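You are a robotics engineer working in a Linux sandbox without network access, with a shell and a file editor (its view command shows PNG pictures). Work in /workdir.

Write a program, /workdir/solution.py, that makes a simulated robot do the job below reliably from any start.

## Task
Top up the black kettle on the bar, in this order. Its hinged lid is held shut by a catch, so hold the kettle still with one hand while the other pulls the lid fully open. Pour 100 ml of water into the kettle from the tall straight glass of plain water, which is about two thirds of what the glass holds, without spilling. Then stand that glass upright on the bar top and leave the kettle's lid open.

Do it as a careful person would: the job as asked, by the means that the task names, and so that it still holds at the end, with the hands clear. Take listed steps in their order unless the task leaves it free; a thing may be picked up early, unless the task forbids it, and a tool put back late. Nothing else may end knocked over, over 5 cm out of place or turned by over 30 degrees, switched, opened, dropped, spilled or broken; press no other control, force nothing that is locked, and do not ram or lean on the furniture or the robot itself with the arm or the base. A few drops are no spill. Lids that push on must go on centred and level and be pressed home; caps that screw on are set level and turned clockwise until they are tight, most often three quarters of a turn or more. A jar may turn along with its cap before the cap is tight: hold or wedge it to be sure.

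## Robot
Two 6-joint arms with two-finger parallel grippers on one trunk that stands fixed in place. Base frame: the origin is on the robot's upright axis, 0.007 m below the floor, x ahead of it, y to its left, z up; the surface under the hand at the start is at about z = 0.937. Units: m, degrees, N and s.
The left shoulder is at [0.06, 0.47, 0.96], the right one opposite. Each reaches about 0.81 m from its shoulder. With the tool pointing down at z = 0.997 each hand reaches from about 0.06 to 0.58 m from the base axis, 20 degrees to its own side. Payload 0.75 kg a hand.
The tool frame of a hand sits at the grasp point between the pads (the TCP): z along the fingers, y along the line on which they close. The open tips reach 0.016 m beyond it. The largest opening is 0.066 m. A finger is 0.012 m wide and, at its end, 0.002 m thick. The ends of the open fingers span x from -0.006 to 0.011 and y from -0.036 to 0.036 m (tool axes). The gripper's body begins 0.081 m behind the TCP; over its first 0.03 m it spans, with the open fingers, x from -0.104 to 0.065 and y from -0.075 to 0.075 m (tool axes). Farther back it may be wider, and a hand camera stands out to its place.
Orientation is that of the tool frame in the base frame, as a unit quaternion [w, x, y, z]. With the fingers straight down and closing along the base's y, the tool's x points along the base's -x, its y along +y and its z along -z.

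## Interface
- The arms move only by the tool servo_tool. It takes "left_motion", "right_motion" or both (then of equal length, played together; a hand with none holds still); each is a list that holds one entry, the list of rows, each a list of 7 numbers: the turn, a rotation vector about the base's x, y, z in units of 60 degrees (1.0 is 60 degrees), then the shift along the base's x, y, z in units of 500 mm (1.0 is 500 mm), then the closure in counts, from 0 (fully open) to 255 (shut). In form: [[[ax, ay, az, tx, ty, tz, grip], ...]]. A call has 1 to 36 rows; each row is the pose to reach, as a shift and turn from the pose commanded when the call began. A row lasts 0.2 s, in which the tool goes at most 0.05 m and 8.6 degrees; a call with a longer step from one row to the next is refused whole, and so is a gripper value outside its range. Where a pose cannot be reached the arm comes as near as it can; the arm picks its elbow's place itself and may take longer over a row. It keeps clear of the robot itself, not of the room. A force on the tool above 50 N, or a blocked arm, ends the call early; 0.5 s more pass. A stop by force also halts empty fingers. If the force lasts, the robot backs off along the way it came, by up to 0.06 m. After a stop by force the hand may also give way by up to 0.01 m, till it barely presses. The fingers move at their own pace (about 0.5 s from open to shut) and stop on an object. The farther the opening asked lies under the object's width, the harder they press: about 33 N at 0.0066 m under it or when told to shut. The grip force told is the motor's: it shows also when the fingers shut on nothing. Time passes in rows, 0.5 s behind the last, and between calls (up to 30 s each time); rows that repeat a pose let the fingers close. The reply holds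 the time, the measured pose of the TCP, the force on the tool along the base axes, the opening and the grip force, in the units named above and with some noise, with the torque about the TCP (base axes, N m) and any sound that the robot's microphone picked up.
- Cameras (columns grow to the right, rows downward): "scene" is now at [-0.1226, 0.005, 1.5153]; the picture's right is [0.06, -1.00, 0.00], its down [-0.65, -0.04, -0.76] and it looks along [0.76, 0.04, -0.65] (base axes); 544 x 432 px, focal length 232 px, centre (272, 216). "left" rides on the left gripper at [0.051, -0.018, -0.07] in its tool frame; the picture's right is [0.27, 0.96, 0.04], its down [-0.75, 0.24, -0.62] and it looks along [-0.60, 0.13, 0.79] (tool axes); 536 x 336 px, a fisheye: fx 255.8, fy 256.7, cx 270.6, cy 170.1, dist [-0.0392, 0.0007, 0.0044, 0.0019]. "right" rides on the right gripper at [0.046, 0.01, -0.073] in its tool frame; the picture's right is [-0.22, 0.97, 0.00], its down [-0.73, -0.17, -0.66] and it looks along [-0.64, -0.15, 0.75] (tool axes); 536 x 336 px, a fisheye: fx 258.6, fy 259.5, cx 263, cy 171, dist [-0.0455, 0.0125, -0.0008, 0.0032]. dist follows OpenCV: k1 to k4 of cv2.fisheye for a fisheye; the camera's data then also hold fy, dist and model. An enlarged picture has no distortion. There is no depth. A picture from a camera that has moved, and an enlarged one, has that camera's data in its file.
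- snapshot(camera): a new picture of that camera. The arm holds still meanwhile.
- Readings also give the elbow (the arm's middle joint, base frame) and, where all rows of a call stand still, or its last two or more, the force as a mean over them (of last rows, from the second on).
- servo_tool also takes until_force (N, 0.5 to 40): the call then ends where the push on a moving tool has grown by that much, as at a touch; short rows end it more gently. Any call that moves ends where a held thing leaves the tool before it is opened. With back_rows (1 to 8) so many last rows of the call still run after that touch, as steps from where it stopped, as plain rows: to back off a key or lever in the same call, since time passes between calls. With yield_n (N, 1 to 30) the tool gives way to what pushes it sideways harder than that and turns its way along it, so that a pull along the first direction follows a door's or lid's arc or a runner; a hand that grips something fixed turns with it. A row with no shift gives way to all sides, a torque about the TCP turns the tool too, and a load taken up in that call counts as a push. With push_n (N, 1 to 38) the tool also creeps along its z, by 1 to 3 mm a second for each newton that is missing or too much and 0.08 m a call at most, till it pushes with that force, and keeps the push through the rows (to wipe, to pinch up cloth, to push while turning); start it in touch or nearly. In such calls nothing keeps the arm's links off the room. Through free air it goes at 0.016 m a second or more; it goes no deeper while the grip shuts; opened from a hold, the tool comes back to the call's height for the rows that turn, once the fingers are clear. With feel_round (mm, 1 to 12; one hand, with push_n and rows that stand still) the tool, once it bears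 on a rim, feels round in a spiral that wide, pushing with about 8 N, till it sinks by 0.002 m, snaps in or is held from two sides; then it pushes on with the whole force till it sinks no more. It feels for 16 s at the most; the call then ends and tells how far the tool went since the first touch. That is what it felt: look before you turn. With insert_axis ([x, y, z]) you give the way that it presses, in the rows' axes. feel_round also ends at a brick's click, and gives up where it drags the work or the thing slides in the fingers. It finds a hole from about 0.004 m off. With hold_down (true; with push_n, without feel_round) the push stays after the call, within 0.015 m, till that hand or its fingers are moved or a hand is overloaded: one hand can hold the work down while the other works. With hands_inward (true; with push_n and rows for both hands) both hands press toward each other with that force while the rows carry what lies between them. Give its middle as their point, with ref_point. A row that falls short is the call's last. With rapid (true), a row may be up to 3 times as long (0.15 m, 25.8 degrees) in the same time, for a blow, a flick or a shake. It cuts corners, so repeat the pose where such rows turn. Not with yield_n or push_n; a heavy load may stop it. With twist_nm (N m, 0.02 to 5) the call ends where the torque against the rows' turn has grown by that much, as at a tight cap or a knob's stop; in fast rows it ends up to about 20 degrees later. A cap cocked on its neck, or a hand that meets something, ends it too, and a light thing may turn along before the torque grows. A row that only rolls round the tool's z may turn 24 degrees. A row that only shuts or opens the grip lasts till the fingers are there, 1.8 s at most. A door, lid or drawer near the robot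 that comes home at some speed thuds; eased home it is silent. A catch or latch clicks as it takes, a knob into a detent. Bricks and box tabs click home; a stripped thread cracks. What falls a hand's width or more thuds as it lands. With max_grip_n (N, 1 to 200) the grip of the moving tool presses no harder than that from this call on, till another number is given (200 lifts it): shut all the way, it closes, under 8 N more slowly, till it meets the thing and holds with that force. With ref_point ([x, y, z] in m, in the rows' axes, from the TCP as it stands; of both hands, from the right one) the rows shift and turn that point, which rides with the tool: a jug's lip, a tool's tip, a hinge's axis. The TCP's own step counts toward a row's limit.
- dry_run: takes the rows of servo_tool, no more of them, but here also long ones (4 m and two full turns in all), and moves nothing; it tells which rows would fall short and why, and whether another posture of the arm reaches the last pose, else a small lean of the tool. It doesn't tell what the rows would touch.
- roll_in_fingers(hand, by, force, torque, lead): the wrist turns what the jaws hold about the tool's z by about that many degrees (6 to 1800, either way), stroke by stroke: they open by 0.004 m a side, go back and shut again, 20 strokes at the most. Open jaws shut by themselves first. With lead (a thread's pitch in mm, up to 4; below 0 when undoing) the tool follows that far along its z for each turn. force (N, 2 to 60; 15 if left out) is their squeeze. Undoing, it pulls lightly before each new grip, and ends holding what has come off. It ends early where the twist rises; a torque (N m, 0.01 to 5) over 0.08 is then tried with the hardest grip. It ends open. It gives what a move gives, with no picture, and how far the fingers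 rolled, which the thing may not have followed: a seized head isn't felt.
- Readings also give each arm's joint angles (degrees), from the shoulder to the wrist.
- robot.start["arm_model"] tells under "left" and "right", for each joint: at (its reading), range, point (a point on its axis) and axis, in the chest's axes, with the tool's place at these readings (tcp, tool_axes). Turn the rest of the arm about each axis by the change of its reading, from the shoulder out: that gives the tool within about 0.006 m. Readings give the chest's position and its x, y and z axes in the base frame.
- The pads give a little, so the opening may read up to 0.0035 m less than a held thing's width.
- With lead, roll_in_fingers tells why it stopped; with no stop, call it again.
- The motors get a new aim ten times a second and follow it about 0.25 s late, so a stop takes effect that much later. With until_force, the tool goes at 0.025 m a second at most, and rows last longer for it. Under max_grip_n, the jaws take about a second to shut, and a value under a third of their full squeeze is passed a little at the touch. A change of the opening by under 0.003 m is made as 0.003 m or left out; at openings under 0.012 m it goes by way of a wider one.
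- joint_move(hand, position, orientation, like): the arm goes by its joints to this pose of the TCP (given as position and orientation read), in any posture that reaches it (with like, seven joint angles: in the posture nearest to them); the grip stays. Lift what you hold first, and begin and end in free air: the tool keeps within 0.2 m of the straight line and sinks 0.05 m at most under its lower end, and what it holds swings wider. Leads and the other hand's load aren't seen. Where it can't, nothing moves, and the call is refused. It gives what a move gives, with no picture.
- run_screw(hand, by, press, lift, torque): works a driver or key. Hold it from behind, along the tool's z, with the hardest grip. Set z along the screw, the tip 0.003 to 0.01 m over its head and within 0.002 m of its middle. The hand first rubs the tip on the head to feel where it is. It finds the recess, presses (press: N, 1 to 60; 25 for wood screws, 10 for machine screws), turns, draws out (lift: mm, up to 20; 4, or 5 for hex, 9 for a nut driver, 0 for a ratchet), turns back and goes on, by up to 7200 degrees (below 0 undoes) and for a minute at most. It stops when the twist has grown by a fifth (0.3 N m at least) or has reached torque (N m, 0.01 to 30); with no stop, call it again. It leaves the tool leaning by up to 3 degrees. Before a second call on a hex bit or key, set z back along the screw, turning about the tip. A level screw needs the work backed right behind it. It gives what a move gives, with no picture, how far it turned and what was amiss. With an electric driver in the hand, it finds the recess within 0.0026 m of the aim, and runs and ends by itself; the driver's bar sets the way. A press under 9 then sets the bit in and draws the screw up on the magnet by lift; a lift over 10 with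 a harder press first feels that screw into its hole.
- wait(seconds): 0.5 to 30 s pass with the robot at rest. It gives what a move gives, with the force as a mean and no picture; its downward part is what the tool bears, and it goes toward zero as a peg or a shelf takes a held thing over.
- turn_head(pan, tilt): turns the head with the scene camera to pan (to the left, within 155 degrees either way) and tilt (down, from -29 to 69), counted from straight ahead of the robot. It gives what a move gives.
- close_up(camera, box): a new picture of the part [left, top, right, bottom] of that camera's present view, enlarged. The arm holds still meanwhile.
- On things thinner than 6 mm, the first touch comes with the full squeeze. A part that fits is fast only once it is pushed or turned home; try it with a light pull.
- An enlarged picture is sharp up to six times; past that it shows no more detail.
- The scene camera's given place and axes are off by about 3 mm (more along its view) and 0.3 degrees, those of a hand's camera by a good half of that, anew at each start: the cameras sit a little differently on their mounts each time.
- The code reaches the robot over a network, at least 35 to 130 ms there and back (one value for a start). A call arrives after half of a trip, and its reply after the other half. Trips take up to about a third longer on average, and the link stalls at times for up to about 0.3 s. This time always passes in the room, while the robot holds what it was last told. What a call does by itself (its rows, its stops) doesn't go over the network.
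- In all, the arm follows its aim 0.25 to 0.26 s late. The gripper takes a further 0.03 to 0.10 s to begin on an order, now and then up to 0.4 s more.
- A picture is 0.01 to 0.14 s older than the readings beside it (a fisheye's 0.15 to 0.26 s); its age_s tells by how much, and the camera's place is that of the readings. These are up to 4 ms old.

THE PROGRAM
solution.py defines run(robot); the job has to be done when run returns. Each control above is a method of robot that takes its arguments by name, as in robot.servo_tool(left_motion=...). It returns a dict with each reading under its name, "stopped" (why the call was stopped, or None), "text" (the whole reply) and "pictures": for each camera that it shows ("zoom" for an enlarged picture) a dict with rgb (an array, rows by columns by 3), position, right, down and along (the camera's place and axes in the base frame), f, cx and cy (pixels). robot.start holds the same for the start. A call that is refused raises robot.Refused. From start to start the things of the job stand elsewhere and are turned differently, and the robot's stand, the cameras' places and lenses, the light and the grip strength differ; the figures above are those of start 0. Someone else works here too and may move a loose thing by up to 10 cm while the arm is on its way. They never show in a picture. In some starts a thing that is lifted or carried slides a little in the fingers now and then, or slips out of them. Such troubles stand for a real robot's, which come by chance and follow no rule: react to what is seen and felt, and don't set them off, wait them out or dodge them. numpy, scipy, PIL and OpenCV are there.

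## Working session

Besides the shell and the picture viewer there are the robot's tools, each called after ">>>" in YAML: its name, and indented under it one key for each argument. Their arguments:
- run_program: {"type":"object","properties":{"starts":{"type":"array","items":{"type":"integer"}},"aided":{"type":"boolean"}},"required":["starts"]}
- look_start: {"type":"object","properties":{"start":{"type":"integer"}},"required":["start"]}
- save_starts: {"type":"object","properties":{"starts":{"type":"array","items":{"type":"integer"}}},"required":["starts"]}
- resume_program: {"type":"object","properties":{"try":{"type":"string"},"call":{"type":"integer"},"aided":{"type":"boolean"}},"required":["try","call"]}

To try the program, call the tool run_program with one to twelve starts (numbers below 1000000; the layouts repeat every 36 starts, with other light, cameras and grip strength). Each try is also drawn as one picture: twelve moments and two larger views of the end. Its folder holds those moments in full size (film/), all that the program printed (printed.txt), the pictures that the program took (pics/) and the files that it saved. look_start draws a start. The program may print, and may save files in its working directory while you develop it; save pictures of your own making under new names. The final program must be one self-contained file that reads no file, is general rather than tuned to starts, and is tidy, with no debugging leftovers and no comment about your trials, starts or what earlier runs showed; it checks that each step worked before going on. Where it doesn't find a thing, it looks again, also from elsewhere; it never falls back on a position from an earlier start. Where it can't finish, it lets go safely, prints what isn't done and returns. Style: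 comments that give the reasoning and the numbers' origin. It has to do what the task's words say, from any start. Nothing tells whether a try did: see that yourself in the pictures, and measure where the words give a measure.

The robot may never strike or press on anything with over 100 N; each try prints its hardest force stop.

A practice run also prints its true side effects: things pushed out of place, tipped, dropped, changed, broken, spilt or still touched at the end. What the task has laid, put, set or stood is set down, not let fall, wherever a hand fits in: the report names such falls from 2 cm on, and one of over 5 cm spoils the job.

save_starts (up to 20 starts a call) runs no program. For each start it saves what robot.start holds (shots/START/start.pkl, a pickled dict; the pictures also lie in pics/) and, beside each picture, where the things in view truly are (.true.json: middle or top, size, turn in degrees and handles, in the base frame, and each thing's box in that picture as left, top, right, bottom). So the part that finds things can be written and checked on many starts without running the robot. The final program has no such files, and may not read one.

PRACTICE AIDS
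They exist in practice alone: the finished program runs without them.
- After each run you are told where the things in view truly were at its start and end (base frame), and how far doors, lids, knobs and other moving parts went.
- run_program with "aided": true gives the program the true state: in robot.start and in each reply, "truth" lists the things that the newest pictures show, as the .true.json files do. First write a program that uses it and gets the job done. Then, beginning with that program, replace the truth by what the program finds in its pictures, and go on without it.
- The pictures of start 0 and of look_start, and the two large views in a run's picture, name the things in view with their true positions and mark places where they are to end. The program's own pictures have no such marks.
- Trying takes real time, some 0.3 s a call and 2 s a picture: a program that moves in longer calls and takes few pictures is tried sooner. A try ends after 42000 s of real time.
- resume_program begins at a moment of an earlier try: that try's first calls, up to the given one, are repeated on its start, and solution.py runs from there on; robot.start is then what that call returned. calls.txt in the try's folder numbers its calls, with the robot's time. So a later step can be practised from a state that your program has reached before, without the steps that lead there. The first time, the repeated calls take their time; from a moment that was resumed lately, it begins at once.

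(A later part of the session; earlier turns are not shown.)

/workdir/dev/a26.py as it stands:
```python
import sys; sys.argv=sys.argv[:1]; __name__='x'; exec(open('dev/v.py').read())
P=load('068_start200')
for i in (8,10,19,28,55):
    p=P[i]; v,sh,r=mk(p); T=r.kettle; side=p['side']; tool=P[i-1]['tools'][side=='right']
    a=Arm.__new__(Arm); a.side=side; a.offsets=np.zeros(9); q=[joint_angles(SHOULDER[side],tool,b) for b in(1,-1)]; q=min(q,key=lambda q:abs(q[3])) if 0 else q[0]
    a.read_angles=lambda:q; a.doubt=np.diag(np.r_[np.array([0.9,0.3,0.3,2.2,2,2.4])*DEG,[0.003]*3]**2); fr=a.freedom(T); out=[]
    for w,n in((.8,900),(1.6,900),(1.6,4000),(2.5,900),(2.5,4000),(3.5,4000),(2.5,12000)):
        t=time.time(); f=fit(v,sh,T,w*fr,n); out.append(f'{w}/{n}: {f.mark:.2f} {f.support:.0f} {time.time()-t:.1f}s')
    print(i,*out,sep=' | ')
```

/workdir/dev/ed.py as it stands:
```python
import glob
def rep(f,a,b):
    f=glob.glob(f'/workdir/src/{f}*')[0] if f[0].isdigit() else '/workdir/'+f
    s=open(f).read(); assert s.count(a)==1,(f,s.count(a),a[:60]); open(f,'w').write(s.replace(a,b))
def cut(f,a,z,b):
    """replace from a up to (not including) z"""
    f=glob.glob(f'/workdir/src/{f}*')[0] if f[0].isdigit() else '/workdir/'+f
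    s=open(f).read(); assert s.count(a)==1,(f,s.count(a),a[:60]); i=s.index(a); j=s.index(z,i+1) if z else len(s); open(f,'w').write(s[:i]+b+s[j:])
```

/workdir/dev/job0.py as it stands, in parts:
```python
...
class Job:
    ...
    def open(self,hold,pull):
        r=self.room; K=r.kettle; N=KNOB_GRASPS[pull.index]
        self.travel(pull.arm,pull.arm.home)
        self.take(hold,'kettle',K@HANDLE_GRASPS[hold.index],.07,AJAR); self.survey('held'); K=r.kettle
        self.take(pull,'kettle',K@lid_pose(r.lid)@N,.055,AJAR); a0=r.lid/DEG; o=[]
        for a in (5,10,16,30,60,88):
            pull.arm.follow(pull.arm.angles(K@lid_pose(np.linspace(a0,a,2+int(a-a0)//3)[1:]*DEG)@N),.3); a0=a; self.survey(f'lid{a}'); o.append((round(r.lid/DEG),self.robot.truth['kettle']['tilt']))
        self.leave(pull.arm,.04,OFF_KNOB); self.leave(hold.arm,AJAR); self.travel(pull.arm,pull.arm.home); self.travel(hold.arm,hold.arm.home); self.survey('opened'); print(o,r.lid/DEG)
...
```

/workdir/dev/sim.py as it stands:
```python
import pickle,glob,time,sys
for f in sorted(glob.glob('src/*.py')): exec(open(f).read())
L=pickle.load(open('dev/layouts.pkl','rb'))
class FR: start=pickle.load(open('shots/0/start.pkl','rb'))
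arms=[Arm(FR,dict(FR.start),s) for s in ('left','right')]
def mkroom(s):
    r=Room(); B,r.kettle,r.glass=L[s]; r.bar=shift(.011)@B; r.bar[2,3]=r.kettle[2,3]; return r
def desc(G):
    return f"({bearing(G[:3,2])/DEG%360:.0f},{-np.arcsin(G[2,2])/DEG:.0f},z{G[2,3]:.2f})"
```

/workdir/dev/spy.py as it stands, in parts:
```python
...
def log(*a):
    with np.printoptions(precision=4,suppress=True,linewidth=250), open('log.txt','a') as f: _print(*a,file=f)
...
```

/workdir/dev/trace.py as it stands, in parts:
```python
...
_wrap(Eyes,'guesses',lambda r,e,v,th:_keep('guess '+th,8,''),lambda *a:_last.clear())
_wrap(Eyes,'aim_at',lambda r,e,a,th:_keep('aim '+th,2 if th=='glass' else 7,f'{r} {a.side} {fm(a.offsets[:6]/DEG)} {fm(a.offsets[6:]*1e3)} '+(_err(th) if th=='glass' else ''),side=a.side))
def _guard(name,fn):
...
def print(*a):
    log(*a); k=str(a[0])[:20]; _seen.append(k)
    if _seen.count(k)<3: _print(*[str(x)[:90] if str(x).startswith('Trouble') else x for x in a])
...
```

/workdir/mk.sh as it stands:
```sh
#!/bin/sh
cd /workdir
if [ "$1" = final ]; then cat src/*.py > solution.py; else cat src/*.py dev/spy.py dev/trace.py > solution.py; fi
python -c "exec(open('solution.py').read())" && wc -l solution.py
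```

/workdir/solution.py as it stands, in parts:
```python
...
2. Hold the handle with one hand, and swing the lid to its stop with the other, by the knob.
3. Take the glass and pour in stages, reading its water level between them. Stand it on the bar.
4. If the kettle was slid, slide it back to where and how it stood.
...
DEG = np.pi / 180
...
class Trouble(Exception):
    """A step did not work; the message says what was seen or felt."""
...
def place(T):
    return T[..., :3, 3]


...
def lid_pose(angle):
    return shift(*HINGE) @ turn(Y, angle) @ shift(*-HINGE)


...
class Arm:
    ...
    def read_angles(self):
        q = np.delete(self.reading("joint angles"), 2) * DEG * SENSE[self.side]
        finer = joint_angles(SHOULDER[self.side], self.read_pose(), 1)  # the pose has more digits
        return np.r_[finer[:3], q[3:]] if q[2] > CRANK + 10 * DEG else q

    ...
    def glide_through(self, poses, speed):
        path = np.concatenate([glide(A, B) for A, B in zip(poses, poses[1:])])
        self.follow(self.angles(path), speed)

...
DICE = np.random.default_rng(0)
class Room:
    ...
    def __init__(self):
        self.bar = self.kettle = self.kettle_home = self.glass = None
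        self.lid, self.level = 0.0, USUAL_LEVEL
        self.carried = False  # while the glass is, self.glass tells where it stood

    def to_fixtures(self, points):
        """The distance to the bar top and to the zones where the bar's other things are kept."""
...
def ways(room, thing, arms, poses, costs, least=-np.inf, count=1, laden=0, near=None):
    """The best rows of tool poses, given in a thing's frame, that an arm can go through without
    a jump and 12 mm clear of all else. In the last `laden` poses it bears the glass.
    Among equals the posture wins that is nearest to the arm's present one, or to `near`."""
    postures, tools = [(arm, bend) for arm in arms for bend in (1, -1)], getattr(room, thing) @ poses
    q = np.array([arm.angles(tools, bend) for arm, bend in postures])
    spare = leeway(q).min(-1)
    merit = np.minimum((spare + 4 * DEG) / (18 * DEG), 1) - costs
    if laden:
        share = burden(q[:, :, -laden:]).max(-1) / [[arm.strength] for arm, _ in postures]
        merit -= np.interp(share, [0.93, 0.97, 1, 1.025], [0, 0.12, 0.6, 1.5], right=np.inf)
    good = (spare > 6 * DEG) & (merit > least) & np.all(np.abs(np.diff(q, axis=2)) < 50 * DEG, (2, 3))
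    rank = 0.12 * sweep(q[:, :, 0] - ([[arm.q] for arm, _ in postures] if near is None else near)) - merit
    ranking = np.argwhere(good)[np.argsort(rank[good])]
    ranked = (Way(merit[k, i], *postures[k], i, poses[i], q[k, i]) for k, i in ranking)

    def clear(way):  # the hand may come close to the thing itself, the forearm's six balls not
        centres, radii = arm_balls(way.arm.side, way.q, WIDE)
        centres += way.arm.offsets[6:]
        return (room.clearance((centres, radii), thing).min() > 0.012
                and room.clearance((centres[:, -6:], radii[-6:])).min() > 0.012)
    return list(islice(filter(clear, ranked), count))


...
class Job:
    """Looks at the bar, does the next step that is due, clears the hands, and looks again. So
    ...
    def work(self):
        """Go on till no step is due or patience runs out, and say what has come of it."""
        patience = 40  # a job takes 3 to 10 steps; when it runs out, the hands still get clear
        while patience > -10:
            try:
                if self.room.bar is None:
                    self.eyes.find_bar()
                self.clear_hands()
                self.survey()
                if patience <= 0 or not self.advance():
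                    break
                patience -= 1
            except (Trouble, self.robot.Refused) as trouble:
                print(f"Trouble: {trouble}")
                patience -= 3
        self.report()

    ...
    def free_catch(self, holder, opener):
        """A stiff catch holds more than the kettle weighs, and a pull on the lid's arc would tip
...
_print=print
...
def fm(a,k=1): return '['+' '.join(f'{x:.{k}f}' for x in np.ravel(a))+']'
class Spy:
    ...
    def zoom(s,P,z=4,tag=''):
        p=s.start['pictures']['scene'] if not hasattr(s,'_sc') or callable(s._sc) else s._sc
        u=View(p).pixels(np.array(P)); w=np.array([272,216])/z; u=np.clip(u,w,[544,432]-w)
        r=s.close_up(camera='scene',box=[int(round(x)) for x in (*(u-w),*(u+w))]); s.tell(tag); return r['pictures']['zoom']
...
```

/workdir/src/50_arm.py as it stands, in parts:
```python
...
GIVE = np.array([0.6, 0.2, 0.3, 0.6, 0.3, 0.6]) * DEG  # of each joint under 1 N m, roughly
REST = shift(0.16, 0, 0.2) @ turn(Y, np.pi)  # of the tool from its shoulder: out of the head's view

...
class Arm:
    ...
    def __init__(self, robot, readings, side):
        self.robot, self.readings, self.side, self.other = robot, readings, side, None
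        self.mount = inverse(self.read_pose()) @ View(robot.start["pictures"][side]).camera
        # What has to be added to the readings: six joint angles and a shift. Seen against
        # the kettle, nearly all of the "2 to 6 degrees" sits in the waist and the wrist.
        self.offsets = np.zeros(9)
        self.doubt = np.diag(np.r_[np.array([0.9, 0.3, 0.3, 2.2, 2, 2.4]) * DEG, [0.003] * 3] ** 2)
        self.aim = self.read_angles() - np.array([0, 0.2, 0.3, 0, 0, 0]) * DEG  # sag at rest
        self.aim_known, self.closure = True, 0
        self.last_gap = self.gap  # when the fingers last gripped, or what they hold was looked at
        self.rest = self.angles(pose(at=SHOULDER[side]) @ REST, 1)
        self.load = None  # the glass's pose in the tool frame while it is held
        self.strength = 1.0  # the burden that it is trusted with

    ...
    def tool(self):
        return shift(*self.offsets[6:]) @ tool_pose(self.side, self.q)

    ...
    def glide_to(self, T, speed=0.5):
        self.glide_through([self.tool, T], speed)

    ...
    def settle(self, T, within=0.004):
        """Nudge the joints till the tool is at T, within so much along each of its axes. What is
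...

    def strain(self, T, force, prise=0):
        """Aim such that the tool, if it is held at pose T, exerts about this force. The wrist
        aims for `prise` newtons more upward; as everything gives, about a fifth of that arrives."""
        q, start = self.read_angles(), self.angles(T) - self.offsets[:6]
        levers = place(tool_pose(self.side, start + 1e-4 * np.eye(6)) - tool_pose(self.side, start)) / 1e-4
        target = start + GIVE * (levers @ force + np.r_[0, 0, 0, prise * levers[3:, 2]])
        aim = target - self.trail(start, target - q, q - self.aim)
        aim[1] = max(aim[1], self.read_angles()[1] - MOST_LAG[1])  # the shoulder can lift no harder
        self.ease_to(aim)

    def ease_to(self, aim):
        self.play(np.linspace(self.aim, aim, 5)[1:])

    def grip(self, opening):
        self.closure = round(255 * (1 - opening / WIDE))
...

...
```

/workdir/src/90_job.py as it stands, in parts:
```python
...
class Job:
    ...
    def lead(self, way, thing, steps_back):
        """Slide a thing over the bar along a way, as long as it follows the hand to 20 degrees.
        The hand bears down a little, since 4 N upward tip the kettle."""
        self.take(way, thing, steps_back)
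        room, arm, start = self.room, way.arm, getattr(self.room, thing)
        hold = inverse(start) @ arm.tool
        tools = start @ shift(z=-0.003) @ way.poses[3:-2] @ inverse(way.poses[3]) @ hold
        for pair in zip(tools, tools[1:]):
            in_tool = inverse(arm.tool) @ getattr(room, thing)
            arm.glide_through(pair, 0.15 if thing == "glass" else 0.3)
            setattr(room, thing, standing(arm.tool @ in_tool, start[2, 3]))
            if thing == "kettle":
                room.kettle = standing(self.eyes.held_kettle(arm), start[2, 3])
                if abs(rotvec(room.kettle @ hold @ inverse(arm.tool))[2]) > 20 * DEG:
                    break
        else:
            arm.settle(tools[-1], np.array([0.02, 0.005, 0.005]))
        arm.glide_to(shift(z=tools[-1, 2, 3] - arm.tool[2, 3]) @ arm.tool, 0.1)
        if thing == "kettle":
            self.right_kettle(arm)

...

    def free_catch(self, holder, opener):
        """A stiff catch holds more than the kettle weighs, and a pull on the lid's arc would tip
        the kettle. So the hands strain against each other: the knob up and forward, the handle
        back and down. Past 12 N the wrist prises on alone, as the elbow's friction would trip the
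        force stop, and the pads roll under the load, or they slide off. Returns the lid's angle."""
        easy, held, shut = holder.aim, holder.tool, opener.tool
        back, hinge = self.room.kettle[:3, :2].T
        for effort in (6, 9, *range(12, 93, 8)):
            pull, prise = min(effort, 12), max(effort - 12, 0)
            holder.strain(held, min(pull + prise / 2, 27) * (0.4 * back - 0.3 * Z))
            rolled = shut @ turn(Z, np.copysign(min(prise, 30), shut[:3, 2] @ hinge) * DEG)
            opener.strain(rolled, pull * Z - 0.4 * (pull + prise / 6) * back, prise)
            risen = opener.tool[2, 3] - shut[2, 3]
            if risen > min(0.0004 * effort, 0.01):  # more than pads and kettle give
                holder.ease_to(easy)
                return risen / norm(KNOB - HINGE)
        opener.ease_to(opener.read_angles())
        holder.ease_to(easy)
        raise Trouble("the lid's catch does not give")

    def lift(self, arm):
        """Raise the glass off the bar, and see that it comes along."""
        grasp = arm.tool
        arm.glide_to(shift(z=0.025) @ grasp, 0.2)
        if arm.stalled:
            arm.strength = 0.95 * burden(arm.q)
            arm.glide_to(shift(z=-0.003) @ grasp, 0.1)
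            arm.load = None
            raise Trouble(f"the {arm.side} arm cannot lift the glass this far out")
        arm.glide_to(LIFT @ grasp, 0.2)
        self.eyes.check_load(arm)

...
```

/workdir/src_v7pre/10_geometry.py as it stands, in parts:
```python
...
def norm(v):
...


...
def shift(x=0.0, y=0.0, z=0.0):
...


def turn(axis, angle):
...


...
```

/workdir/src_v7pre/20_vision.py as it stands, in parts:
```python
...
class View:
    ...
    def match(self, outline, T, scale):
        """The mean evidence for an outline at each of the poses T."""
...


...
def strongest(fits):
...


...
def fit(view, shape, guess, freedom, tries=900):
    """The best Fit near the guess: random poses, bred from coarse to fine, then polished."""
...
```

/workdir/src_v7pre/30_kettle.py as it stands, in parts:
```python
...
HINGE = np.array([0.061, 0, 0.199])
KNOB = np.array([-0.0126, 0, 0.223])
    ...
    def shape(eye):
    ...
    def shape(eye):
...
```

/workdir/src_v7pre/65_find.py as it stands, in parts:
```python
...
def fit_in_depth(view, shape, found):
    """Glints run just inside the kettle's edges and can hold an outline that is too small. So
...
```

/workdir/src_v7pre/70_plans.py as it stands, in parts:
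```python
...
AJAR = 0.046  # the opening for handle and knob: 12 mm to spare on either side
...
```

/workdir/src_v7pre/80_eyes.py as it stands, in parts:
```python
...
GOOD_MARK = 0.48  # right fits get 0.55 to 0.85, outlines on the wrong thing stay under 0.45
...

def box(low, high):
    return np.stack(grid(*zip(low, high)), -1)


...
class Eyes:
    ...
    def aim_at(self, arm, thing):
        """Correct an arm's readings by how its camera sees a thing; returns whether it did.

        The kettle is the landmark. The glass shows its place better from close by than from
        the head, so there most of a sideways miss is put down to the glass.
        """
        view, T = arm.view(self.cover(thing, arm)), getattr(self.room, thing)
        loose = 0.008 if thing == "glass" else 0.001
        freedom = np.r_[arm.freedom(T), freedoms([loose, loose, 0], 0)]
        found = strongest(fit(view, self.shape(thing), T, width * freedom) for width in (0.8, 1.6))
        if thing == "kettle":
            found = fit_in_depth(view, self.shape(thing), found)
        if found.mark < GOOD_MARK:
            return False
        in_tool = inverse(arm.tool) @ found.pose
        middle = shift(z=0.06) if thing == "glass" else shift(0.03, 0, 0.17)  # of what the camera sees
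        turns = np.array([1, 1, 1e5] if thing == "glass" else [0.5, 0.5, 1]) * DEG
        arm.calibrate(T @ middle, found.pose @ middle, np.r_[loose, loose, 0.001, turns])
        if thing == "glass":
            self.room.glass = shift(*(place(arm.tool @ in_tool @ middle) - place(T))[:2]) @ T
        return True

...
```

View /workdir/pics/a.png

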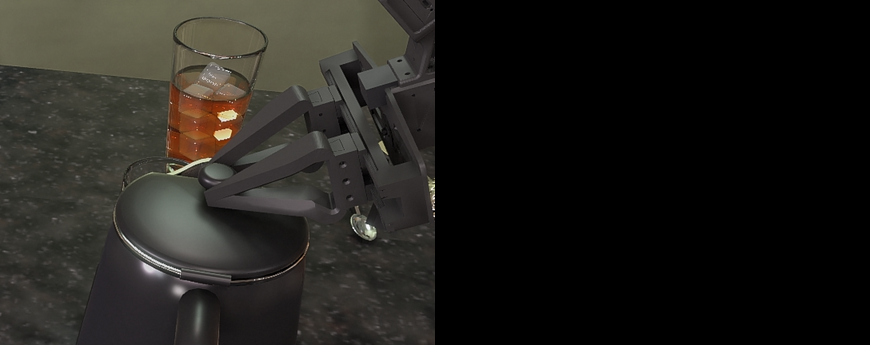

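```bash
cd /workdir && python3 - <<'EOF'
import glob,re,numpy as np
for f in sorted(glob.glob('runs/0[4-8]*/log.txt')):
    out=[]
    for l in open(f):
        if l.startswith('OPEN'): out.append('|')
        m=re.match(r'SWING \[(.*)\] (\S+) tilt (\S+)',l)
        if m: v=np.array(m[1].split(),float); out.append(f'{np.linalg.norm(v[3:]):.1f}/{float(m[2]):.0f}/{m[3]}')
    if len(out)>out.count('|'): print(f[5:-8].replace('start',''),*out,end=' ; ')
EOF
```

```text
040_114 | 1.6/82/1 ; 040_124 | 1.3/82/1 ; 040_127 | 2.1/82/0 0.9/81/0 ; 040_2 | 1.2/82/3 ; 041_134 | 2.1/82/0 0.6/80/0 ; 041_135 | 2.5/82/1 0.7/81/1 ; 041_136 | 2.3/82/0 0.6/82/0 ; 041_137 | 1.4/82/1 ; 041_139 | 1.4/82/0 ; 041_140 | 2.9/82/0 0.6/82/0 | 3.1/82/0 0.5/82/0 ; 041_142 | 1.8/82/2 0.7/82/1 ; 042_140 | 2.1/82/0 1.8/80/0 ; 042_149 | 0.8/82/3 ; 042_153 | 2.1/82/1 1.3/82/1 ; 042_159 | 1.8/82/0 1.1/80/1 ; 042_162 | | | | | 0.9/60/8 1.6/59/8 | 1.4/82/3 ; 042_166 | 1.5/82/1 ; 042_168 | 1.7/82/2 ; 043_162 | 1.6/62/7 | 1.2/82/3 0.9/82/2 0.8/81/2 ; 046_162 | 0.8/82/1 ; 047_127 | 2.1/82/0 0.5/81/0 ; 048_134 | 1.9/82/0 0.4/80/0 ; 050_142 | 1.5/82/1 ; 051_122 | 2.0/82/0 0.6/80/0 ; 052_162 | 0.9/82/0 ; 053_147 | 1.8/82/1 ; 053_151 | 2.2/82/0 0.6/80/0 ; 053_163 | 1.3/82/0 ; 053_170 | 1.7/82/1 0.3/81/1 0.5/78/1 ; 054_147 | | 2.3/82/1 0.2/81/0 ; 054_163 | 0.9/82/0 ; 054_170 | 1.6/82/0 ; 054_26 | 1.2/82/0 ; 055_147 | | 1.8/82/1 ; 055_163 | | 1.4/82/1 ; 055_170 | 2.1/82/0 0.6/81/0 ; 055_30 | 2.2/82/1 0.3/81/0 ; 068_200 | 2.1/82/0 0.4/81/0 | 1.9/82/1 0.4/81/0 ; 068_201 | 2.2/82/0 0.6/81/0 ; 068_202 | 1.2/82/0 ; 082_168 | 0.8/71/3 1.1/68/3 1.2/66/3 ; 
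```

```bash
cd /workdir && cat > dev/e4.txt <<'EOF'

def _ol(self,hold,pull):
    angle = self.free_catch(hold.arm, pull.arm)
    def pr():
        K=S.truth['kettle']; _print(round(angle/DEG),S.truth['kettle lid']['now'],K['tilt'],K['centre'],fm((pull.arm.aim-pull.arm.read_angles())/DEG),pull.arm.gap,fm(place(hold.arm.tool)*1e3,0))
    S.zoom(place(pull.arm.tool),4); pr()
    for end in np.r_[20:85:16]*DEG:
        swing = lid_pose(np.linspace(angle, end, 2 + int(abs(end - angle) / (2 * DEG)))[1:])
        pull.arm.glide_through([pull.arm.tool, *self.room.kettle @ swing @ pull.poses[3]], 0.3)
        angle=end; S.zoom(place(pull.arm.tool),4); pr()
    raise Trouble('x')
Job.open_lid=_ol
EOF
cat dev/e4.txt >> solution.py
```

```text
(no output)
```

>>> resume_program:
  try: "068_start168"
  call: 45
  aided: true

```text
start 168: the program ran to its end; ended at 146 s after 39 calls; force stops 0; side effects: kettle lid is still touched; kettle is still touched; picture: runs/083_start168/film.png
truly, at the start (base frame, m): kettle middle [0.436, -0.07, 1.033], turned 174.0 degrees; kettle lid middle [0.464, -0.073, 1.134], turned to -0.0 degrees (shut 0.0, open 82.0); tall glass middle [0.59, -0.056, 1.01], turned 146.0 degrees; right bar cupboard drawer middle [0.531, -0.4, 0.782], slid to 0.0 (shut 0.0, open 0.455)
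truly, at the end (base frame, m): kettle middle [0.432, -0.074, 1.035], turned 174.0 degrees; kettle lid middle [0.413, -0.078, 1.19], turned to 70.9 degrees (shut 0.0, open 82.0); tall glass middle [0.59, -0.056, 1.01], turned 146.0 degrees; kettle switch middle [0.421, 0.027, 0.962], turned to 0.0 degrees (shut 0.0, open 14.0); top left bar cupboard drawer middle [0.556, 0.199, 0.782], slid to 0.0 (shut 0.0, open 0.455); right bar cupboard drawer middle [0.531, -0.4, 0.782], slid to 0.0 (shut 0.0, open 0.455)
truly, parts that move: kettle lid turns from 0 (shut) to 82 (open) degrees: -0 at the start, -0 to 70.9 on the way, 70.9 at the end; right bar cupboard drawer slides from 0 (shut) to 455 (open) mm: 0 at the start, 0 to 0 on the way, 0 at the end; kettle switch turns from 0 (shut) to 14 (open) degrees: 0 at the start, 0 to 0 on the way, 0 at the end; top left bar cupboard drawer slides from 0 (shut) to 455 (open) mm: 0 at the start, 0 to 0 on the way, 0 at the end
12 12.6 2 [0.44, -0.071, 1.036] [-1.7 -3.8 -1.2 1.7 -1.4 0.8] 0.0214 [363 -63 1014]
20 7.6 1 [0.436, -0.073, 1.034] [0.5 -3.2 -0.4 0.3 0.1 1.0] 0.0218 [361 -63 1009]
36 23.2 2 [0.435, -0.073, 1.035] [0.5 -3.0 -0.2 0.4 0.0 0.7] 0.0218 [360 -64 1009]
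52 39.4 2 [0.434, -0.073, 1.035] [0.5 -2.7 -0.1 0.5 0.2 0.9] 0.0218 [359 -64 1008]
68 54.8 3 [0.433, -0.073, 1.035] [0.5 -2.5 0.1 0.6 0.1 0.4] 0.0218 [358 -65 1007]
84 70.8 3 [0.432, -0.074, 1.035] [0.4 -2.1 0.4 1.1 -0.1 -0.2] 0.0221 [358 -65 1007]
x
6 -1 14 0 0.1 | 9 0 28 0 0.1 | 12 0 34 0 0.2 | 20 2 12 0 0.1 | 28 3 24 0 0.2 | 36 4 29 0 0.1 | 44 5 31 0 0.1 | 52 16 29 0 10.0
```

```bash
cd /workdir; python3 - <<'EOF'
exec(open('dev/ed.py').read())
cut('90','            risen = opener.tool[2, 3] - shut[2, 3]\n','    def lift(','''            risen = opener.tool[2, 3] - shut[2, 3]
            freed = risen > min(0.0004 * effort, 0.01)  # more than pads and kettle give
            if freed:
                break
        if prise:
            opener.ease_to(opener.read_angles())
        holder.ease_to(easy)
        if not freed:
            raise Trouble("the lid's catch does not give")
        if prise:  # rolling walks the pads up the knob, so they take it anew where the lid now rests
            risen = ON_CATCH * norm(KNOB - HINGE)
            opener.grip(AJAR)
            opener.glide_to(shift(z=risen) @ shut, 0.3)
            opener.settle(shift(z=risen) @ shut, 0.002)
            opener.grip(0)
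        return risen / norm(KNOB - HINGE)

''')
EOF
grep -n "LID_RESTS" src/*.py
```

```text
src/30_kettle.py:19:LID_RESTS = 0.0, FULLY_OPEN  # left alone, the lid is either down or at its stop
src/65_find.py:52:    for shape in map(kettle_shape, LID_RESTS):
src/65_find.py:57:    lid = max(LID_RESTS, key=lambda lid: judged(view, lid_shape(lid), best, 1.4, 5).mark)
src/70_plans.py:67:HANDLE_GRASPS = {lid: handle_grasps(lid) for lid in LID_RESTS}
```

```bash
cd /workdir && python3 - <<'EOF'
exec(open('dev/ed.py').read())
rep('90','''        if prise:  # rolling walks the pads up the knob, so they take it anew where the lid now rests
            risen = ON_CATCH * norm(KNOB - HINGE)
''','''        if prise:  # rolling walks the pads up the knob, so they take it anew
            risen = 0.004  # let go, the freed lid rests on its catch
''')
rep('50','''REST = shift''','''FIRST_DOUBT = np.diag(np.r_[np.array([0.9, 0.3, 0.3, 2.4, 2, 2.4]) * DEG, [0.004] * 3] ** 2)
REST = shift''')
rep('50','''        self.offsets = np.zeros(9)
        self.doubt = np.diag(np.r_[np.array([0.9, 0.3, 0.3, 2.2, 2, 2.4]) * DEG, [0.003] * 3] ** 2)
''','''        self.offsets, self.doubt = np.zeros(9), FIRST_DOUBT.copy()
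''')
rep('50','''        # What has to be added to the readings: six joint angles and a shift. Seen against
        # the kettle, nearly all of the "2 to 6 degrees" sits in the waist and the wrist.
''','')
rep('50','FIRST_DOUBT = ','''# An arm's offsets are what has to be added to its readings: six joint angles and a shift. Seen
# against the kettle, nearly all of the "2 to 6 degrees" sits in the waist and the wrist.
FIRST_DOUBT = ''')
cut('80','        found = strongest(fit(view, self.shape(thing), T, width','        in_tool = inverse','''        widths = (0.8, 1.6) if thing == "glass" else (0.8, 1.6, 2.5, 3.2)
        found = max((fit(view, self.shape(thing), T, width * freedom) for width in widths), key=weight)
        if thing == "kettle":
            found = fit_in_depth(view, self.shape(thing), found)
        if found.mark < GOOD_MARK or weight(found) < 15:
            arm.doubt = FIRST_DOUBT.copy()
            return False
''')
rep('80','def box(low','''def weight(found):
    """How convincing a fit from close by is: right ones get 18 or more, scraps of outline up to 12."""
    return found.support * found.mark ** 2


def box(low''')
s=open('dev/a26.py').read()
s=s.replace("((.8,900),(1.6,900),(1.6,4000),(2.5,900),(2.5,4000),(3.5,4000),(2.5,12000))","((.8,900),(1.6,900),(2.5,900),(3.2,900),(2.5,3000))").replace("np.diag(np.r_[np.array([0.9,0.3,0.3,2.2,2,2.4])*DEG,[0.003]*3]**2)","FIRST_DOUBT.copy()")
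open('dev/a26.py','w').write(s)
EOF
python3 dev/a26.py; sed -n 8,24p dev/trace.py | cut -c1-260; python3 dev/e2.py 068_start168 043_start162 039_start122 040_start127 041_start134 041_start142 >/dev/null
```

```text
8 | 0.8/900: 0.52 39 0.5s | 1.6/900: 0.81 59 0.5s | 2.5/900: 0.78 41 0.5s | 3.2/900: 0.80 59 0.5s | 2.5/3000: 0.77 41 0.6s
10 | 0.8/900: 0.54 35 0.5s | 1.6/900: 0.78 41 0.4s | 2.5/900: 0.82 40 0.5s | 3.2/900: 0.61 47 0.5s | 2.5/3000: 0.78 39 0.7s
19 | 0.8/900: 0.91 43 0.5s | 1.6/900: 0.92 41 0.5s | 2.5/900: 0.93 45 0.5s | 3.2/900: 0.93 46 0.5s | 2.5/3000: 0.92 45 0.7s
28 | 0.8/900: 0.58 30 0.5s | 1.6/900: 0.92 42 0.5s | 2.5/900: 0.81 36 0.5s | 3.2/900: 0.92 42 0.5s | 2.5/3000: 0.92 44 0.7s
55 | 0.8/900: 0.62 32 0.5s | 1.6/900: 0.92 44 0.5s | 2.5/900: 0.56 30 0.5s | 3.2/900: 0.92 44 0.5s | 2.5/3000: 0.57 28 0.7s
        if after: after(r,*a,**k)
        return r
    owner.__setitem__(name,g) if isinstance(owner,dict) else setattr(owner,name,g)
_last=[]
_wrap(globals(),'fit',lambda r,v,sh,g,fr,*a:_last.append((r,v,g,fr)))
def _d(D): return fm(np.r_[place(D)*1e3,bearing(D[:3,0])/DEG],0)
def _err(thing):
    r=J.room
    if thing=='kettle' and 'kettle' in S.truth and r.kettle is not None: return fm(np.r_[(place(r.kettle)-place(S.K()))*1e3,bearing((inverse(S.K())@r.kettle)[:3,0])/DEG],0)+f" lid {r.lid/DEG:.0f}/{S.truth['kettle lid']['now']} tilt {S.truth['kettle']['tilt']}"
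    if thing=='glass' and r.glass is not None: return (fm((place(r.glass)-place(S.G()))*1e3,0) if 'tall glass' in S.truth else '')+f' level {r.level*1e3:.1f}'
    return _d(r.kettle)+f' lid {r.lid/DEG:.0f}' if thing=='kettle' and r.kettle is not None else ''
def _keep(tag,n,text,**k):
    if not _last: return log(tag,'no look')
    f,v,g,fr=max(_last[-n:],key=lambda x:x[0].support); r=J.room; pic=dict(v.picture); pic['rgb']=cv2.imencode('.png',pic['rgb'])[1]
    log(f'P{len(PICS)}',tag,[round(x[0].mark,2) for x in _last[-n:]],round(f.support),text)
    PICS.append(dict(tag=tag,pic=pic,fit=tuple(f),guess=g,freedom=fr,room=dict(vars(r)),truth=dict(S.truth),tools=[a.tool for a in J.arms],gaps=[a.gap for a in J.arms],balls=[a.balls(a.q) for a in J.arms],**k)); _last.clear()
_wrap(Eyes,'recognise',lambda r,e,v,th,g:_keep('rec '+th,1,f'{r} '+_err(th)))
```

>>> resume_program:
  try: "068_start168"
  call: 45
  aided: true

```text
start 168: the program ran to its end; ended at 130 s after 26 calls; force stops 1, the hardest at 50 N; side effects: kettle lid is still touched; kettle is still touched; picture: runs/084_start168/film.png
truly, at the start (base frame, m): kettle middle [0.436, -0.07, 1.033], turned 174.0 degrees; kettle lid middle [0.464, -0.073, 1.134], turned to -0.0 degrees (shut 0.0, open 82.0); tall glass middle [0.59, -0.056, 1.01], turned 146.0 degrees; right bar cupboard drawer middle [0.531, -0.4, 0.782], slid to 0.0 (shut 0.0, open 0.455)
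truly, at the end (base frame, m): kettle middle [0.436, -0.07, 1.033], turned 175.0 degrees; kettle lid middle [0.464, -0.073, 1.134], turned to -0.0 degrees (shut 0.0, open 82.0); tall glass middle [0.59, -0.056, 1.01], turned 146.0 degrees; kettle switch middle [0.421, 0.028, 0.957], turned to 0.0 degrees (shut 0.0, open 14.0); top left bar cupboard drawer middle [0.556, 0.199, 0.782], slid to 0.0 (shut 0.0, open 0.455); mixing glass middle [0.852, -0.108, 1.01], turned -150.0 degrees; right bar cupboard drawer middle [0.531, -0.4, 0.782], slid to 0.0 (shut 0.0, open 0.455)
truly, parts that move: kettle lid turns from 0 (shut) to 82 (open) degrees: -0 at the start, -0 to 0.2 on the way, -0 at the end; right bar cupboard drawer slides from 0 (shut) to 455 (open) mm: 0 at the start, 0 to 0 on the way, 0 at the end; kettle switch turns from 0 (shut) to 14 (open) degrees: 0 at the start, 0 to 0 on the way, 0 at the end; top left bar cupboard drawer slides from 0 (shut) to 455 (open) mm: 0 at the start, 0 to 0 on the way, 0 at the end
stopped in row 4 (right hand): the force on the tool passed its limit at 50 N (the readings are from after the stop); the commanded pose is now the measured one
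6 0 15 0 0.1 | 9 0 28 0 0.1 | 12 0 35 0 0.1 | 20 2 18 0 0.1 | 28 3 28 0 0.1 | 36 4 25 0 0.1 | 44 5 34 0 0.2
```

```bash
cd /workdir; python3 - <<'EOF'
exec(open('dev/ed.py').read())
cut('90','    def free_catch(','    def lift(','''    def free_catch(self, holder, opener):
        """A stiff catch holds more than the kettle weighs, and a pull on the lid's arc would tip
        the kettle. So the hands strain against each other: the knob up and forward, the handle
        back and down. Past 9 N the wrist prises on alone, as the elbow's friction would trip the
        force stop, and the pads roll under the load, or they slide off. Returns the lid's angle."""
        easy, held, shut = holder.aim, holder.tool, opener.tool
        back, hinge = self.room.kettle[:3, :2].T
        for effort in range(6, 40, 3):  # up to 9 in newtons of pull, the rest in millimetres of prise
            pull, prise, roll = min(effort, 9), max(effort - 9, 0), np.clip(3 * (effort - 12), 0, 30)
            holder.strain(held, min(pull + 1.5 * prise, 27) * (0.4 * back - 0.3 * Z))
            rolled = shut @ turn(Z, np.copysign(roll, shut[:3, 2] @ hinge) * DEG)
            opener.strain(rolled, pull * Z - (0.4 * pull + 0.25 * prise) * back, prise / 1000)
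            risen = opener.tool[2, 3] - shut[2, 3]
            freed = risen > np.interp(effort, [0, 9, 20], [0, 0.0036, 0.01])  # pads and kettle give less
            if freed:
                break
        if roll:
            opener.ease_to(opener.read_angles())
        holder.ease_to(easy)
        if not freed:
            raise Trouble("the lid's catch does not give")
        if roll:  # it walks the pads up the knob, so they take it anew
            risen = 0.004  # let go, the freed lid rests on its catch
            opener.grip(AJAR)
            opener.glide_to(shift(z=risen) @ shut, 0.3)
            opener.settle(shift(z=risen) @ shut, 0.002)
            opener.grip(0)
        return risen / norm(KNOB - HINGE)

''')
rep('50','''prise=0):
        """Aim such that the tool, if it is held at pose T, exerts about this force. The wrist
        aims for `prise` newtons more upward; as everything gives, about a fifth of that arrives."""
''','''prise=0.0):
        """Aim such that the tool, if it is held at pose T, exerts about this force. By the wrist
        alone, it aims higher still by `prise`."""
''')
rep('50','''        target = start + GIVE * (levers @ force + np.r_[0, 0, 0, prise * levers[3:, 2]])''','''        wrist = np.r_[0, 0, 0, levers[3:, 2]]
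        target = start + GIVE * (levers @ force) + prise * wrist / (wrist @ wrist)''')
rep('dev/trace.py',"2 if th=='glass' else 7","2 if th=='glass' else 9")
EOF
python3 dev/e2.py 068_start168 043_start162 039_start122 040_start127 041_start134 041_start142 >/dev/null
```

```text
(no output)
```

>>> resume_program:
  try: "068_start168"
  call: 45
  aided: true

```text
start 168: the program ran to its end; ended at 182 s after 45 calls; force stops 0; side effects: none; picture: runs/085_start168/film.png
truly, at the start (base frame, m): kettle middle [0.436, -0.07, 1.033], turned 174.0 degrees; kettle lid middle [0.464, -0.073, 1.134], turned to -0.0 degrees (shut 0.0, open 82.0); tall glass middle [0.59, -0.056, 1.01], turned 146.0 degrees; right bar cupboard drawer middle [0.531, -0.4, 0.782], slid to 0.0 (shut 0.0, open 0.455)
truly, at the end (base frame, m): kettle middle [0.435, -0.07, 1.033], turned 175.0 degrees; kettle lid middle [0.413, -0.069, 1.191], turned to 82.0 degrees (shut 0.0, open 82.0)
truly, parts that move: kettle lid turns from 0 (shut) to 82 (open) degrees: -0 at the start, -0 to 82 on the way, 82 at the end; right bar cupboard drawer slides from 0 (shut) to 455 (open) mm: 0 at the start, 0 to 0 on the way, 0 at the end; kettle switch turns from 0 (shut) to 14 (open) degrees: 0 at the start, 0 to 0 on the way, 0 at the end; top left bar cupboard drawer slides from 0 (shut) to 455 (open) mm: 0 at the start, 0 to 0 on the way, 0 at the end
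6 -1 16 0 0.1 | 9 0 26 0 0.1 | 12 0 24 0 0.1 | 15 1 11 0 0.1 | 18 3 22 0 0.1 | 21 4 32 0 0.2 | 24 16 21 1 9.6 | ] 82.0 tilt 1 | ] 81.4 tilt 1
```

>>> resume_program:
  try: "043_start162"
  call: 70
  aided: true

```text
start 162: the program ran to its end; ended at 242 s after 45 calls; force stops 0; side effects: kettle was pushed out of place; picture: runs/086_start162/film.png
truly, at the start (base frame, m): kettle middle [0.573, -0.18, 1.022], turned -77.0 degrees; kettle lid middle [0.567, -0.153, 1.123], turned to -0.0 degrees (shut 0.0, open 82.0); tall glass middle [0.693, 0.313, 0.999], turned -83.0 degrees; bar top top [0.781, 0.019, 0.924], turned -96.0 degrees; kettle switch middle [0.484, -0.225, 0.946], turned to -0.0 degrees (shut 0.0, open 14.0); light switch rocker middle [0.573, -0.724, 1.287], turned to 7.0 degrees (shut -7.0, open 7.0)
truly, at the end (base frame, m): kettle middle [0.477, -0.104, 1.022], turned -166.0 degrees; kettle lid middle [0.456, -0.11, 1.181], turned to 81.9 degrees (shut 0.0, open 82.0); tall glass middle [0.693, 0.313, 0.999], turned -83.0 degrees; bar top top [0.781, 0.019, 0.924], turned -96.0 degrees
truly, parts that move: kettle lid turns from 0 (shut) to 82 (open) degrees: -0 at the start, -0 to 82 on the way, 81.9 at the end; kettle switch turns from 0 (shut) to 14 (open) degrees: -0 at the start, -0 to -0 on the way, 0 at the end; light switch rocker turns from -7 (shut) to 7 (open) degrees: 7 at the start, 7 to 7 on the way, 7 at the end; right bar cupboard drawer slides from 0 (shut) to 455 (open) mm: 0 at the start, 0 to 0 on the way, 0 at the end
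6 1 12 0 0.1 | 9 1 21 0 0.1 | 12 1 15 0 0.2 | 15 3 30 0 0.1 | 18 6 19 0 0.1 | 21 8 22 0 0.2 | 24 16 18 0 7.5 | ] 82.0 tilt 2
```

```bash
cd /workdir; python3 - <<'EOF'
exec(open('dev/ed.py').read())
rep('60','''        self.carried = False  # while the glass is, self.glass tells where it stood
''','''        self.carried = False  # while the glass is, self.glass tells where it stood
        self.failures = 0  # of steps, in a row
''')
rep('70','''    rank = 0.12 *''','''    merit -= room.failures * DICE.random(merit.shape)  # so what has failed is tried in other ways
    rank = 0.12 *''')
rep('90','''                patience -= 1
''','''                patience, self.room.failures = patience - 1, 0
''')
rep('90','''                patience -= 3
''','''                patience, self.room.failures = patience - 3, self.room.failures + 1
''')
EOF
awk 'length>108' src/*.py; ./mk.sh; grep -n "travel\|route" dev/trace.py | cut -c1-160; python3 -c "import ast;ast.parse(open('solution.py').read())"
```

```text
2062 solution.py
```

>>> run_program:
  starts: [202,201]
  aided: true

```text
start 202: the program ran to its end; ended at 687 s after 271 calls; force stops 0; side effects: none; picture: runs/087_start202/film.png
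truly, at the start (base frame, m): kettle middle [0.519, -0.524, 1.026], turned 93.0 degrees; kettle lid middle [0.52, -0.552, 1.127], turned to -0.0 degrees (shut 0.0, open 82.0); tall glass middle [0.706, -0.3, 1.003], turned 133.0 degrees; bar top top [0.642, -0.464, 0.928], turned -95.0 degrees; kettle switch middle [0.614, -0.495, 0.95], turned to -0.0 degrees (shut 0.0, open 14.0)
truly, at the end (base frame, m): kettle middle [0.519, -0.524, 1.026], turned 91.0 degrees; kettle lid middle [0.518, -0.502, 1.184], turned to 81.9 degrees (shut 0.0, open 82.0); tall glass middle [0.635, -0.32, 1.003], turned 134.0 degrees; bar top top [0.642, -0.464, 0.928], turned -95.0 degrees
truly, parts that move: kettle lid turns from 0 (shut) to 82 (open) degrees: -0 at the start, -0 to 82 on the way, 81.9 at the end; kettle switch turns from 0 (shut) to 14 (open) degrees: -0 at the start, -0 to -0 on the way, 0 at the end; top left bar cupboard drawer slides from 0 (shut) to 455 (open) mm: 0 at the start, 0 to 0 on the way, 0 at the end; second left bar cupboard drawer slides from 0 (shut) to 455 (open) mm: 0 at the start, 0 to 0 on the way, 0 at the end; right bar cupboard drawer slides from 0 (shut) to 455 (open) mm: 0 at the start, 0 to 0 on the way, 0 at the end; atomiser button slides from 0 (shut) to 4 (open) mm: -0 at the start, -0 to -0 on the way, -0 at the end; gift box lid turns from 0 (shut) to 170 (open) degrees: -0 at the start, -0 to -0 on the way, -0 at the end
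Done: about 101 ml poured.
r30 O r-25 Gr Pr r-1 [72.2 45.8 32.6] scene [72.5 33.8]

start 201: the program ran to its end; ended at 456 s after 205 calls; force stops 0; side effects: none; picture: runs/087_start201/film.png
truly, at the start (base frame, m): kettle middle [0.421, -0.021, 1.035], turned -106.0 degrees; kettle lid middle [0.429, 0.006, 1.136], turned to -0.0 degrees (shut 0.0, open 82.0); tall glass middle [0.514, 0.281, 1.012], turned 73.0 degrees; top left bar cupboard drawer middle [0.514, 0.357, 0.784], slid to 0.0 (shut 0.0, open 0.455)
truly, at the end (base frame, m): kettle middle [0.421, -0.02, 1.035], turned -105.0 degrees; kettle lid middle [0.416, -0.042, 1.193], turned to 81.9 degrees (shut 0.0, open 82.0); tall glass middle [0.515, 0.281, 1.012], turned 71.0 degrees; bar top top [0.649, 0.061, 0.937], turned -88.0 degrees
truly, parts that move: kettle lid turns from 0 (shut) to 82 (open) degrees: -0 at the start, -0 to 82 on the way, 81.9 at the end; top left bar cupboard drawer slides from 0 (shut) to 455 (open) mm: 0 at the start, 0 to 0 on the way, 0 at the end; kettle switch turns from 0 (shut) to 14 (open) degrees: -0 at the start, -0 to -0 on the way, 0 at the end; right bar cupboard drawer slides from 0 (shut) to 455 (open) mm: 0 at the start, 0 to 0 on the way, 0 at the end; second left bar cupboard drawer slides from 0 (shut) to 455 (open) mm: 0 at the start, 0 to 0 on the way, 0 at the end
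Done: about 101 ml poured.
r-15 O Pl r18 [73.7 53.3 35.3] scene [73.4 34.7]
```

```bash
cd /workdir; for s in 202 201; do grep -E "gauge|FILL|POUR|CATCH|Trouble" runs/087_start$s/log.txt | sed -E 's/\[[0-9., ]+\] [0-9]+ slip/slip/' | cut -c1-120 | head -12; done
```

```text
CATCH 6 1 12 0 0.2
CATCH 9 2 20 0 3.6
CATCH 12 8 21 0 7.3
FILL right (335,18,z0.06) 0.97
P59 gauge slip [1.4 -0.5 -0.0] [0.2 -0.4 -0.0] tilt 1.2/1 [-6 1 2] burden 0.91
P60 gauge slip [-0.4 0.3 -0.0] [-0.0 -0.0 -0.0] tilt 1.7/2 [-5 1 2] burden 0.93
POUR [30 -80] 0.042
P61 gauge slip [-11.4 0.0 -4.8] [0.5 1.0 -0.0] tilt 20.3/21 [-2 5 5] burden 0.93
P63 gauge slip [-2.3 0.1 6.3] [0.0 2.4 0.0] tilt 55.2/56 [-8 13 8] burden 0.89
P64 gauge slip [0.3 -0.0 -6.5] [0.3 1.5 -0.0] tilt 20.7/21 [-3 7 8] burden 0.93
P66 gauge slip [0.1 0.0 -0.0] [-0.1 -0.7 -0.0] tilt 55.0/56 [-5 8 3] burden 0.89
P67 gauge slip [-0.0 -0.0 -0.0] [0.2 0.3 -0.0] tilt 20.2/21 [-3 6 7] burden 0.93
CATCH 6 0 10 0 0.1
CATCH 9 1 15 0 0.2
CATCH 12 5 23 0 4.2
CATCH 15 12 26 0 10.0
FILL left (0,18,z0.06) 1.0
P37 gauge slip [-0.5 1.3 -0.0] [0.2 -1.0 0.0] tilt 0.9/1 [1 5 4] burden 0.84
P39 gauge slip [-0.1 -0.0 -0.0] [0.0 -0.1 -0.0] tilt 1.1/2 [4 5 6] burden 0.91
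POUR [330 70] 0.042
P40 gauge slip [-0.1 0.0 -0.0] [-0.1 -0.3 -0.0] tilt 20.3/21 [7 5 7] burden 0.96
P42 gauge slip [0.0 0.0 -0.0] [0.0 -0.1 0.0] tilt 55.1/55 [6 5 9] burden 0.96
P43 gauge slip [-3.2 0.1 -0.0] [-0.0 -0.3 0.0] tilt 20.1/20 [8 5 9] burden 0.97
P45 gauge slip [0.0 -0.0 -0.0] [0.1 -0.2 -0.0] tilt 55.3/55 [6 4 10] burden 0.97
```

```bash
cd /workdir && python3 - <<'EOF'
exec(open('dev/ed.py').read())
rep('10','''3. Take the glass and pour in stages, reading its water level between them. Stand it on the bar.''','''3. Carry the glass to the kettle, pour in stages by its water level, and stand it on the bar.''')
EOF
./mk.sh final; awk 'length>108' solution.py; python3 -m pyflakes solution.py 2>&1 | head; grep -n -B3 -A1 "^# ---.*grasps and plans" solution.py | cut -c1-60; rm -rf src_v7pre; cp -r src src_v7; timeout 500 python3 dev/p2.py 'range(0,36,5)' | cut -c1-100
```

```text
1928 solution.py
python3.13: No module named pyflakes
1104-    return max(fits, key=lambda pair: pair[0].mark - pa
1105-
1106-
1107:# -----------------------------------------------------
1108-# The shoulders stand 0.94 m apart, so the kettle is nemultiprocessing.pool.RemoteTraceback: 
"""
Traceback (most recent call last):
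  File "/workdir/dev/p2.py", line 49, in one
    if not j.advance(): break
           ~~~~~~~~~^^
  File "<string>", line 67, in advance
  File "<string>", line 193, in move_kettle
  File "/workdir/dev/p2.py", line 19, in lead
    H=shift(.125); P=r.kettle@way.poses[3:-2]@inverse(way.poses[3])@H; P=np.concatenate([P[:1]]+[glide(A,B,6) for A,B in zip(P,P[1:])]); yaw=bearing(P[0][:3,0]); Ks=[]
                                                                                                 ~~~~~^^^^^^^
TypeError: glide() takes 2 positional arguments but 3 were given
"""

The above exception was the direct cause of the following exception:

Traceback (most recent call last):
  File "/workdir/dev/p2.py", line 56, in <module>
    for x in mp.Pool(2).imap(one,ns):
             ~~~~~~~~~~~~~~~^^^^^^^^
TypeError: glide() takes 2 positional arguments but 3 were given
```

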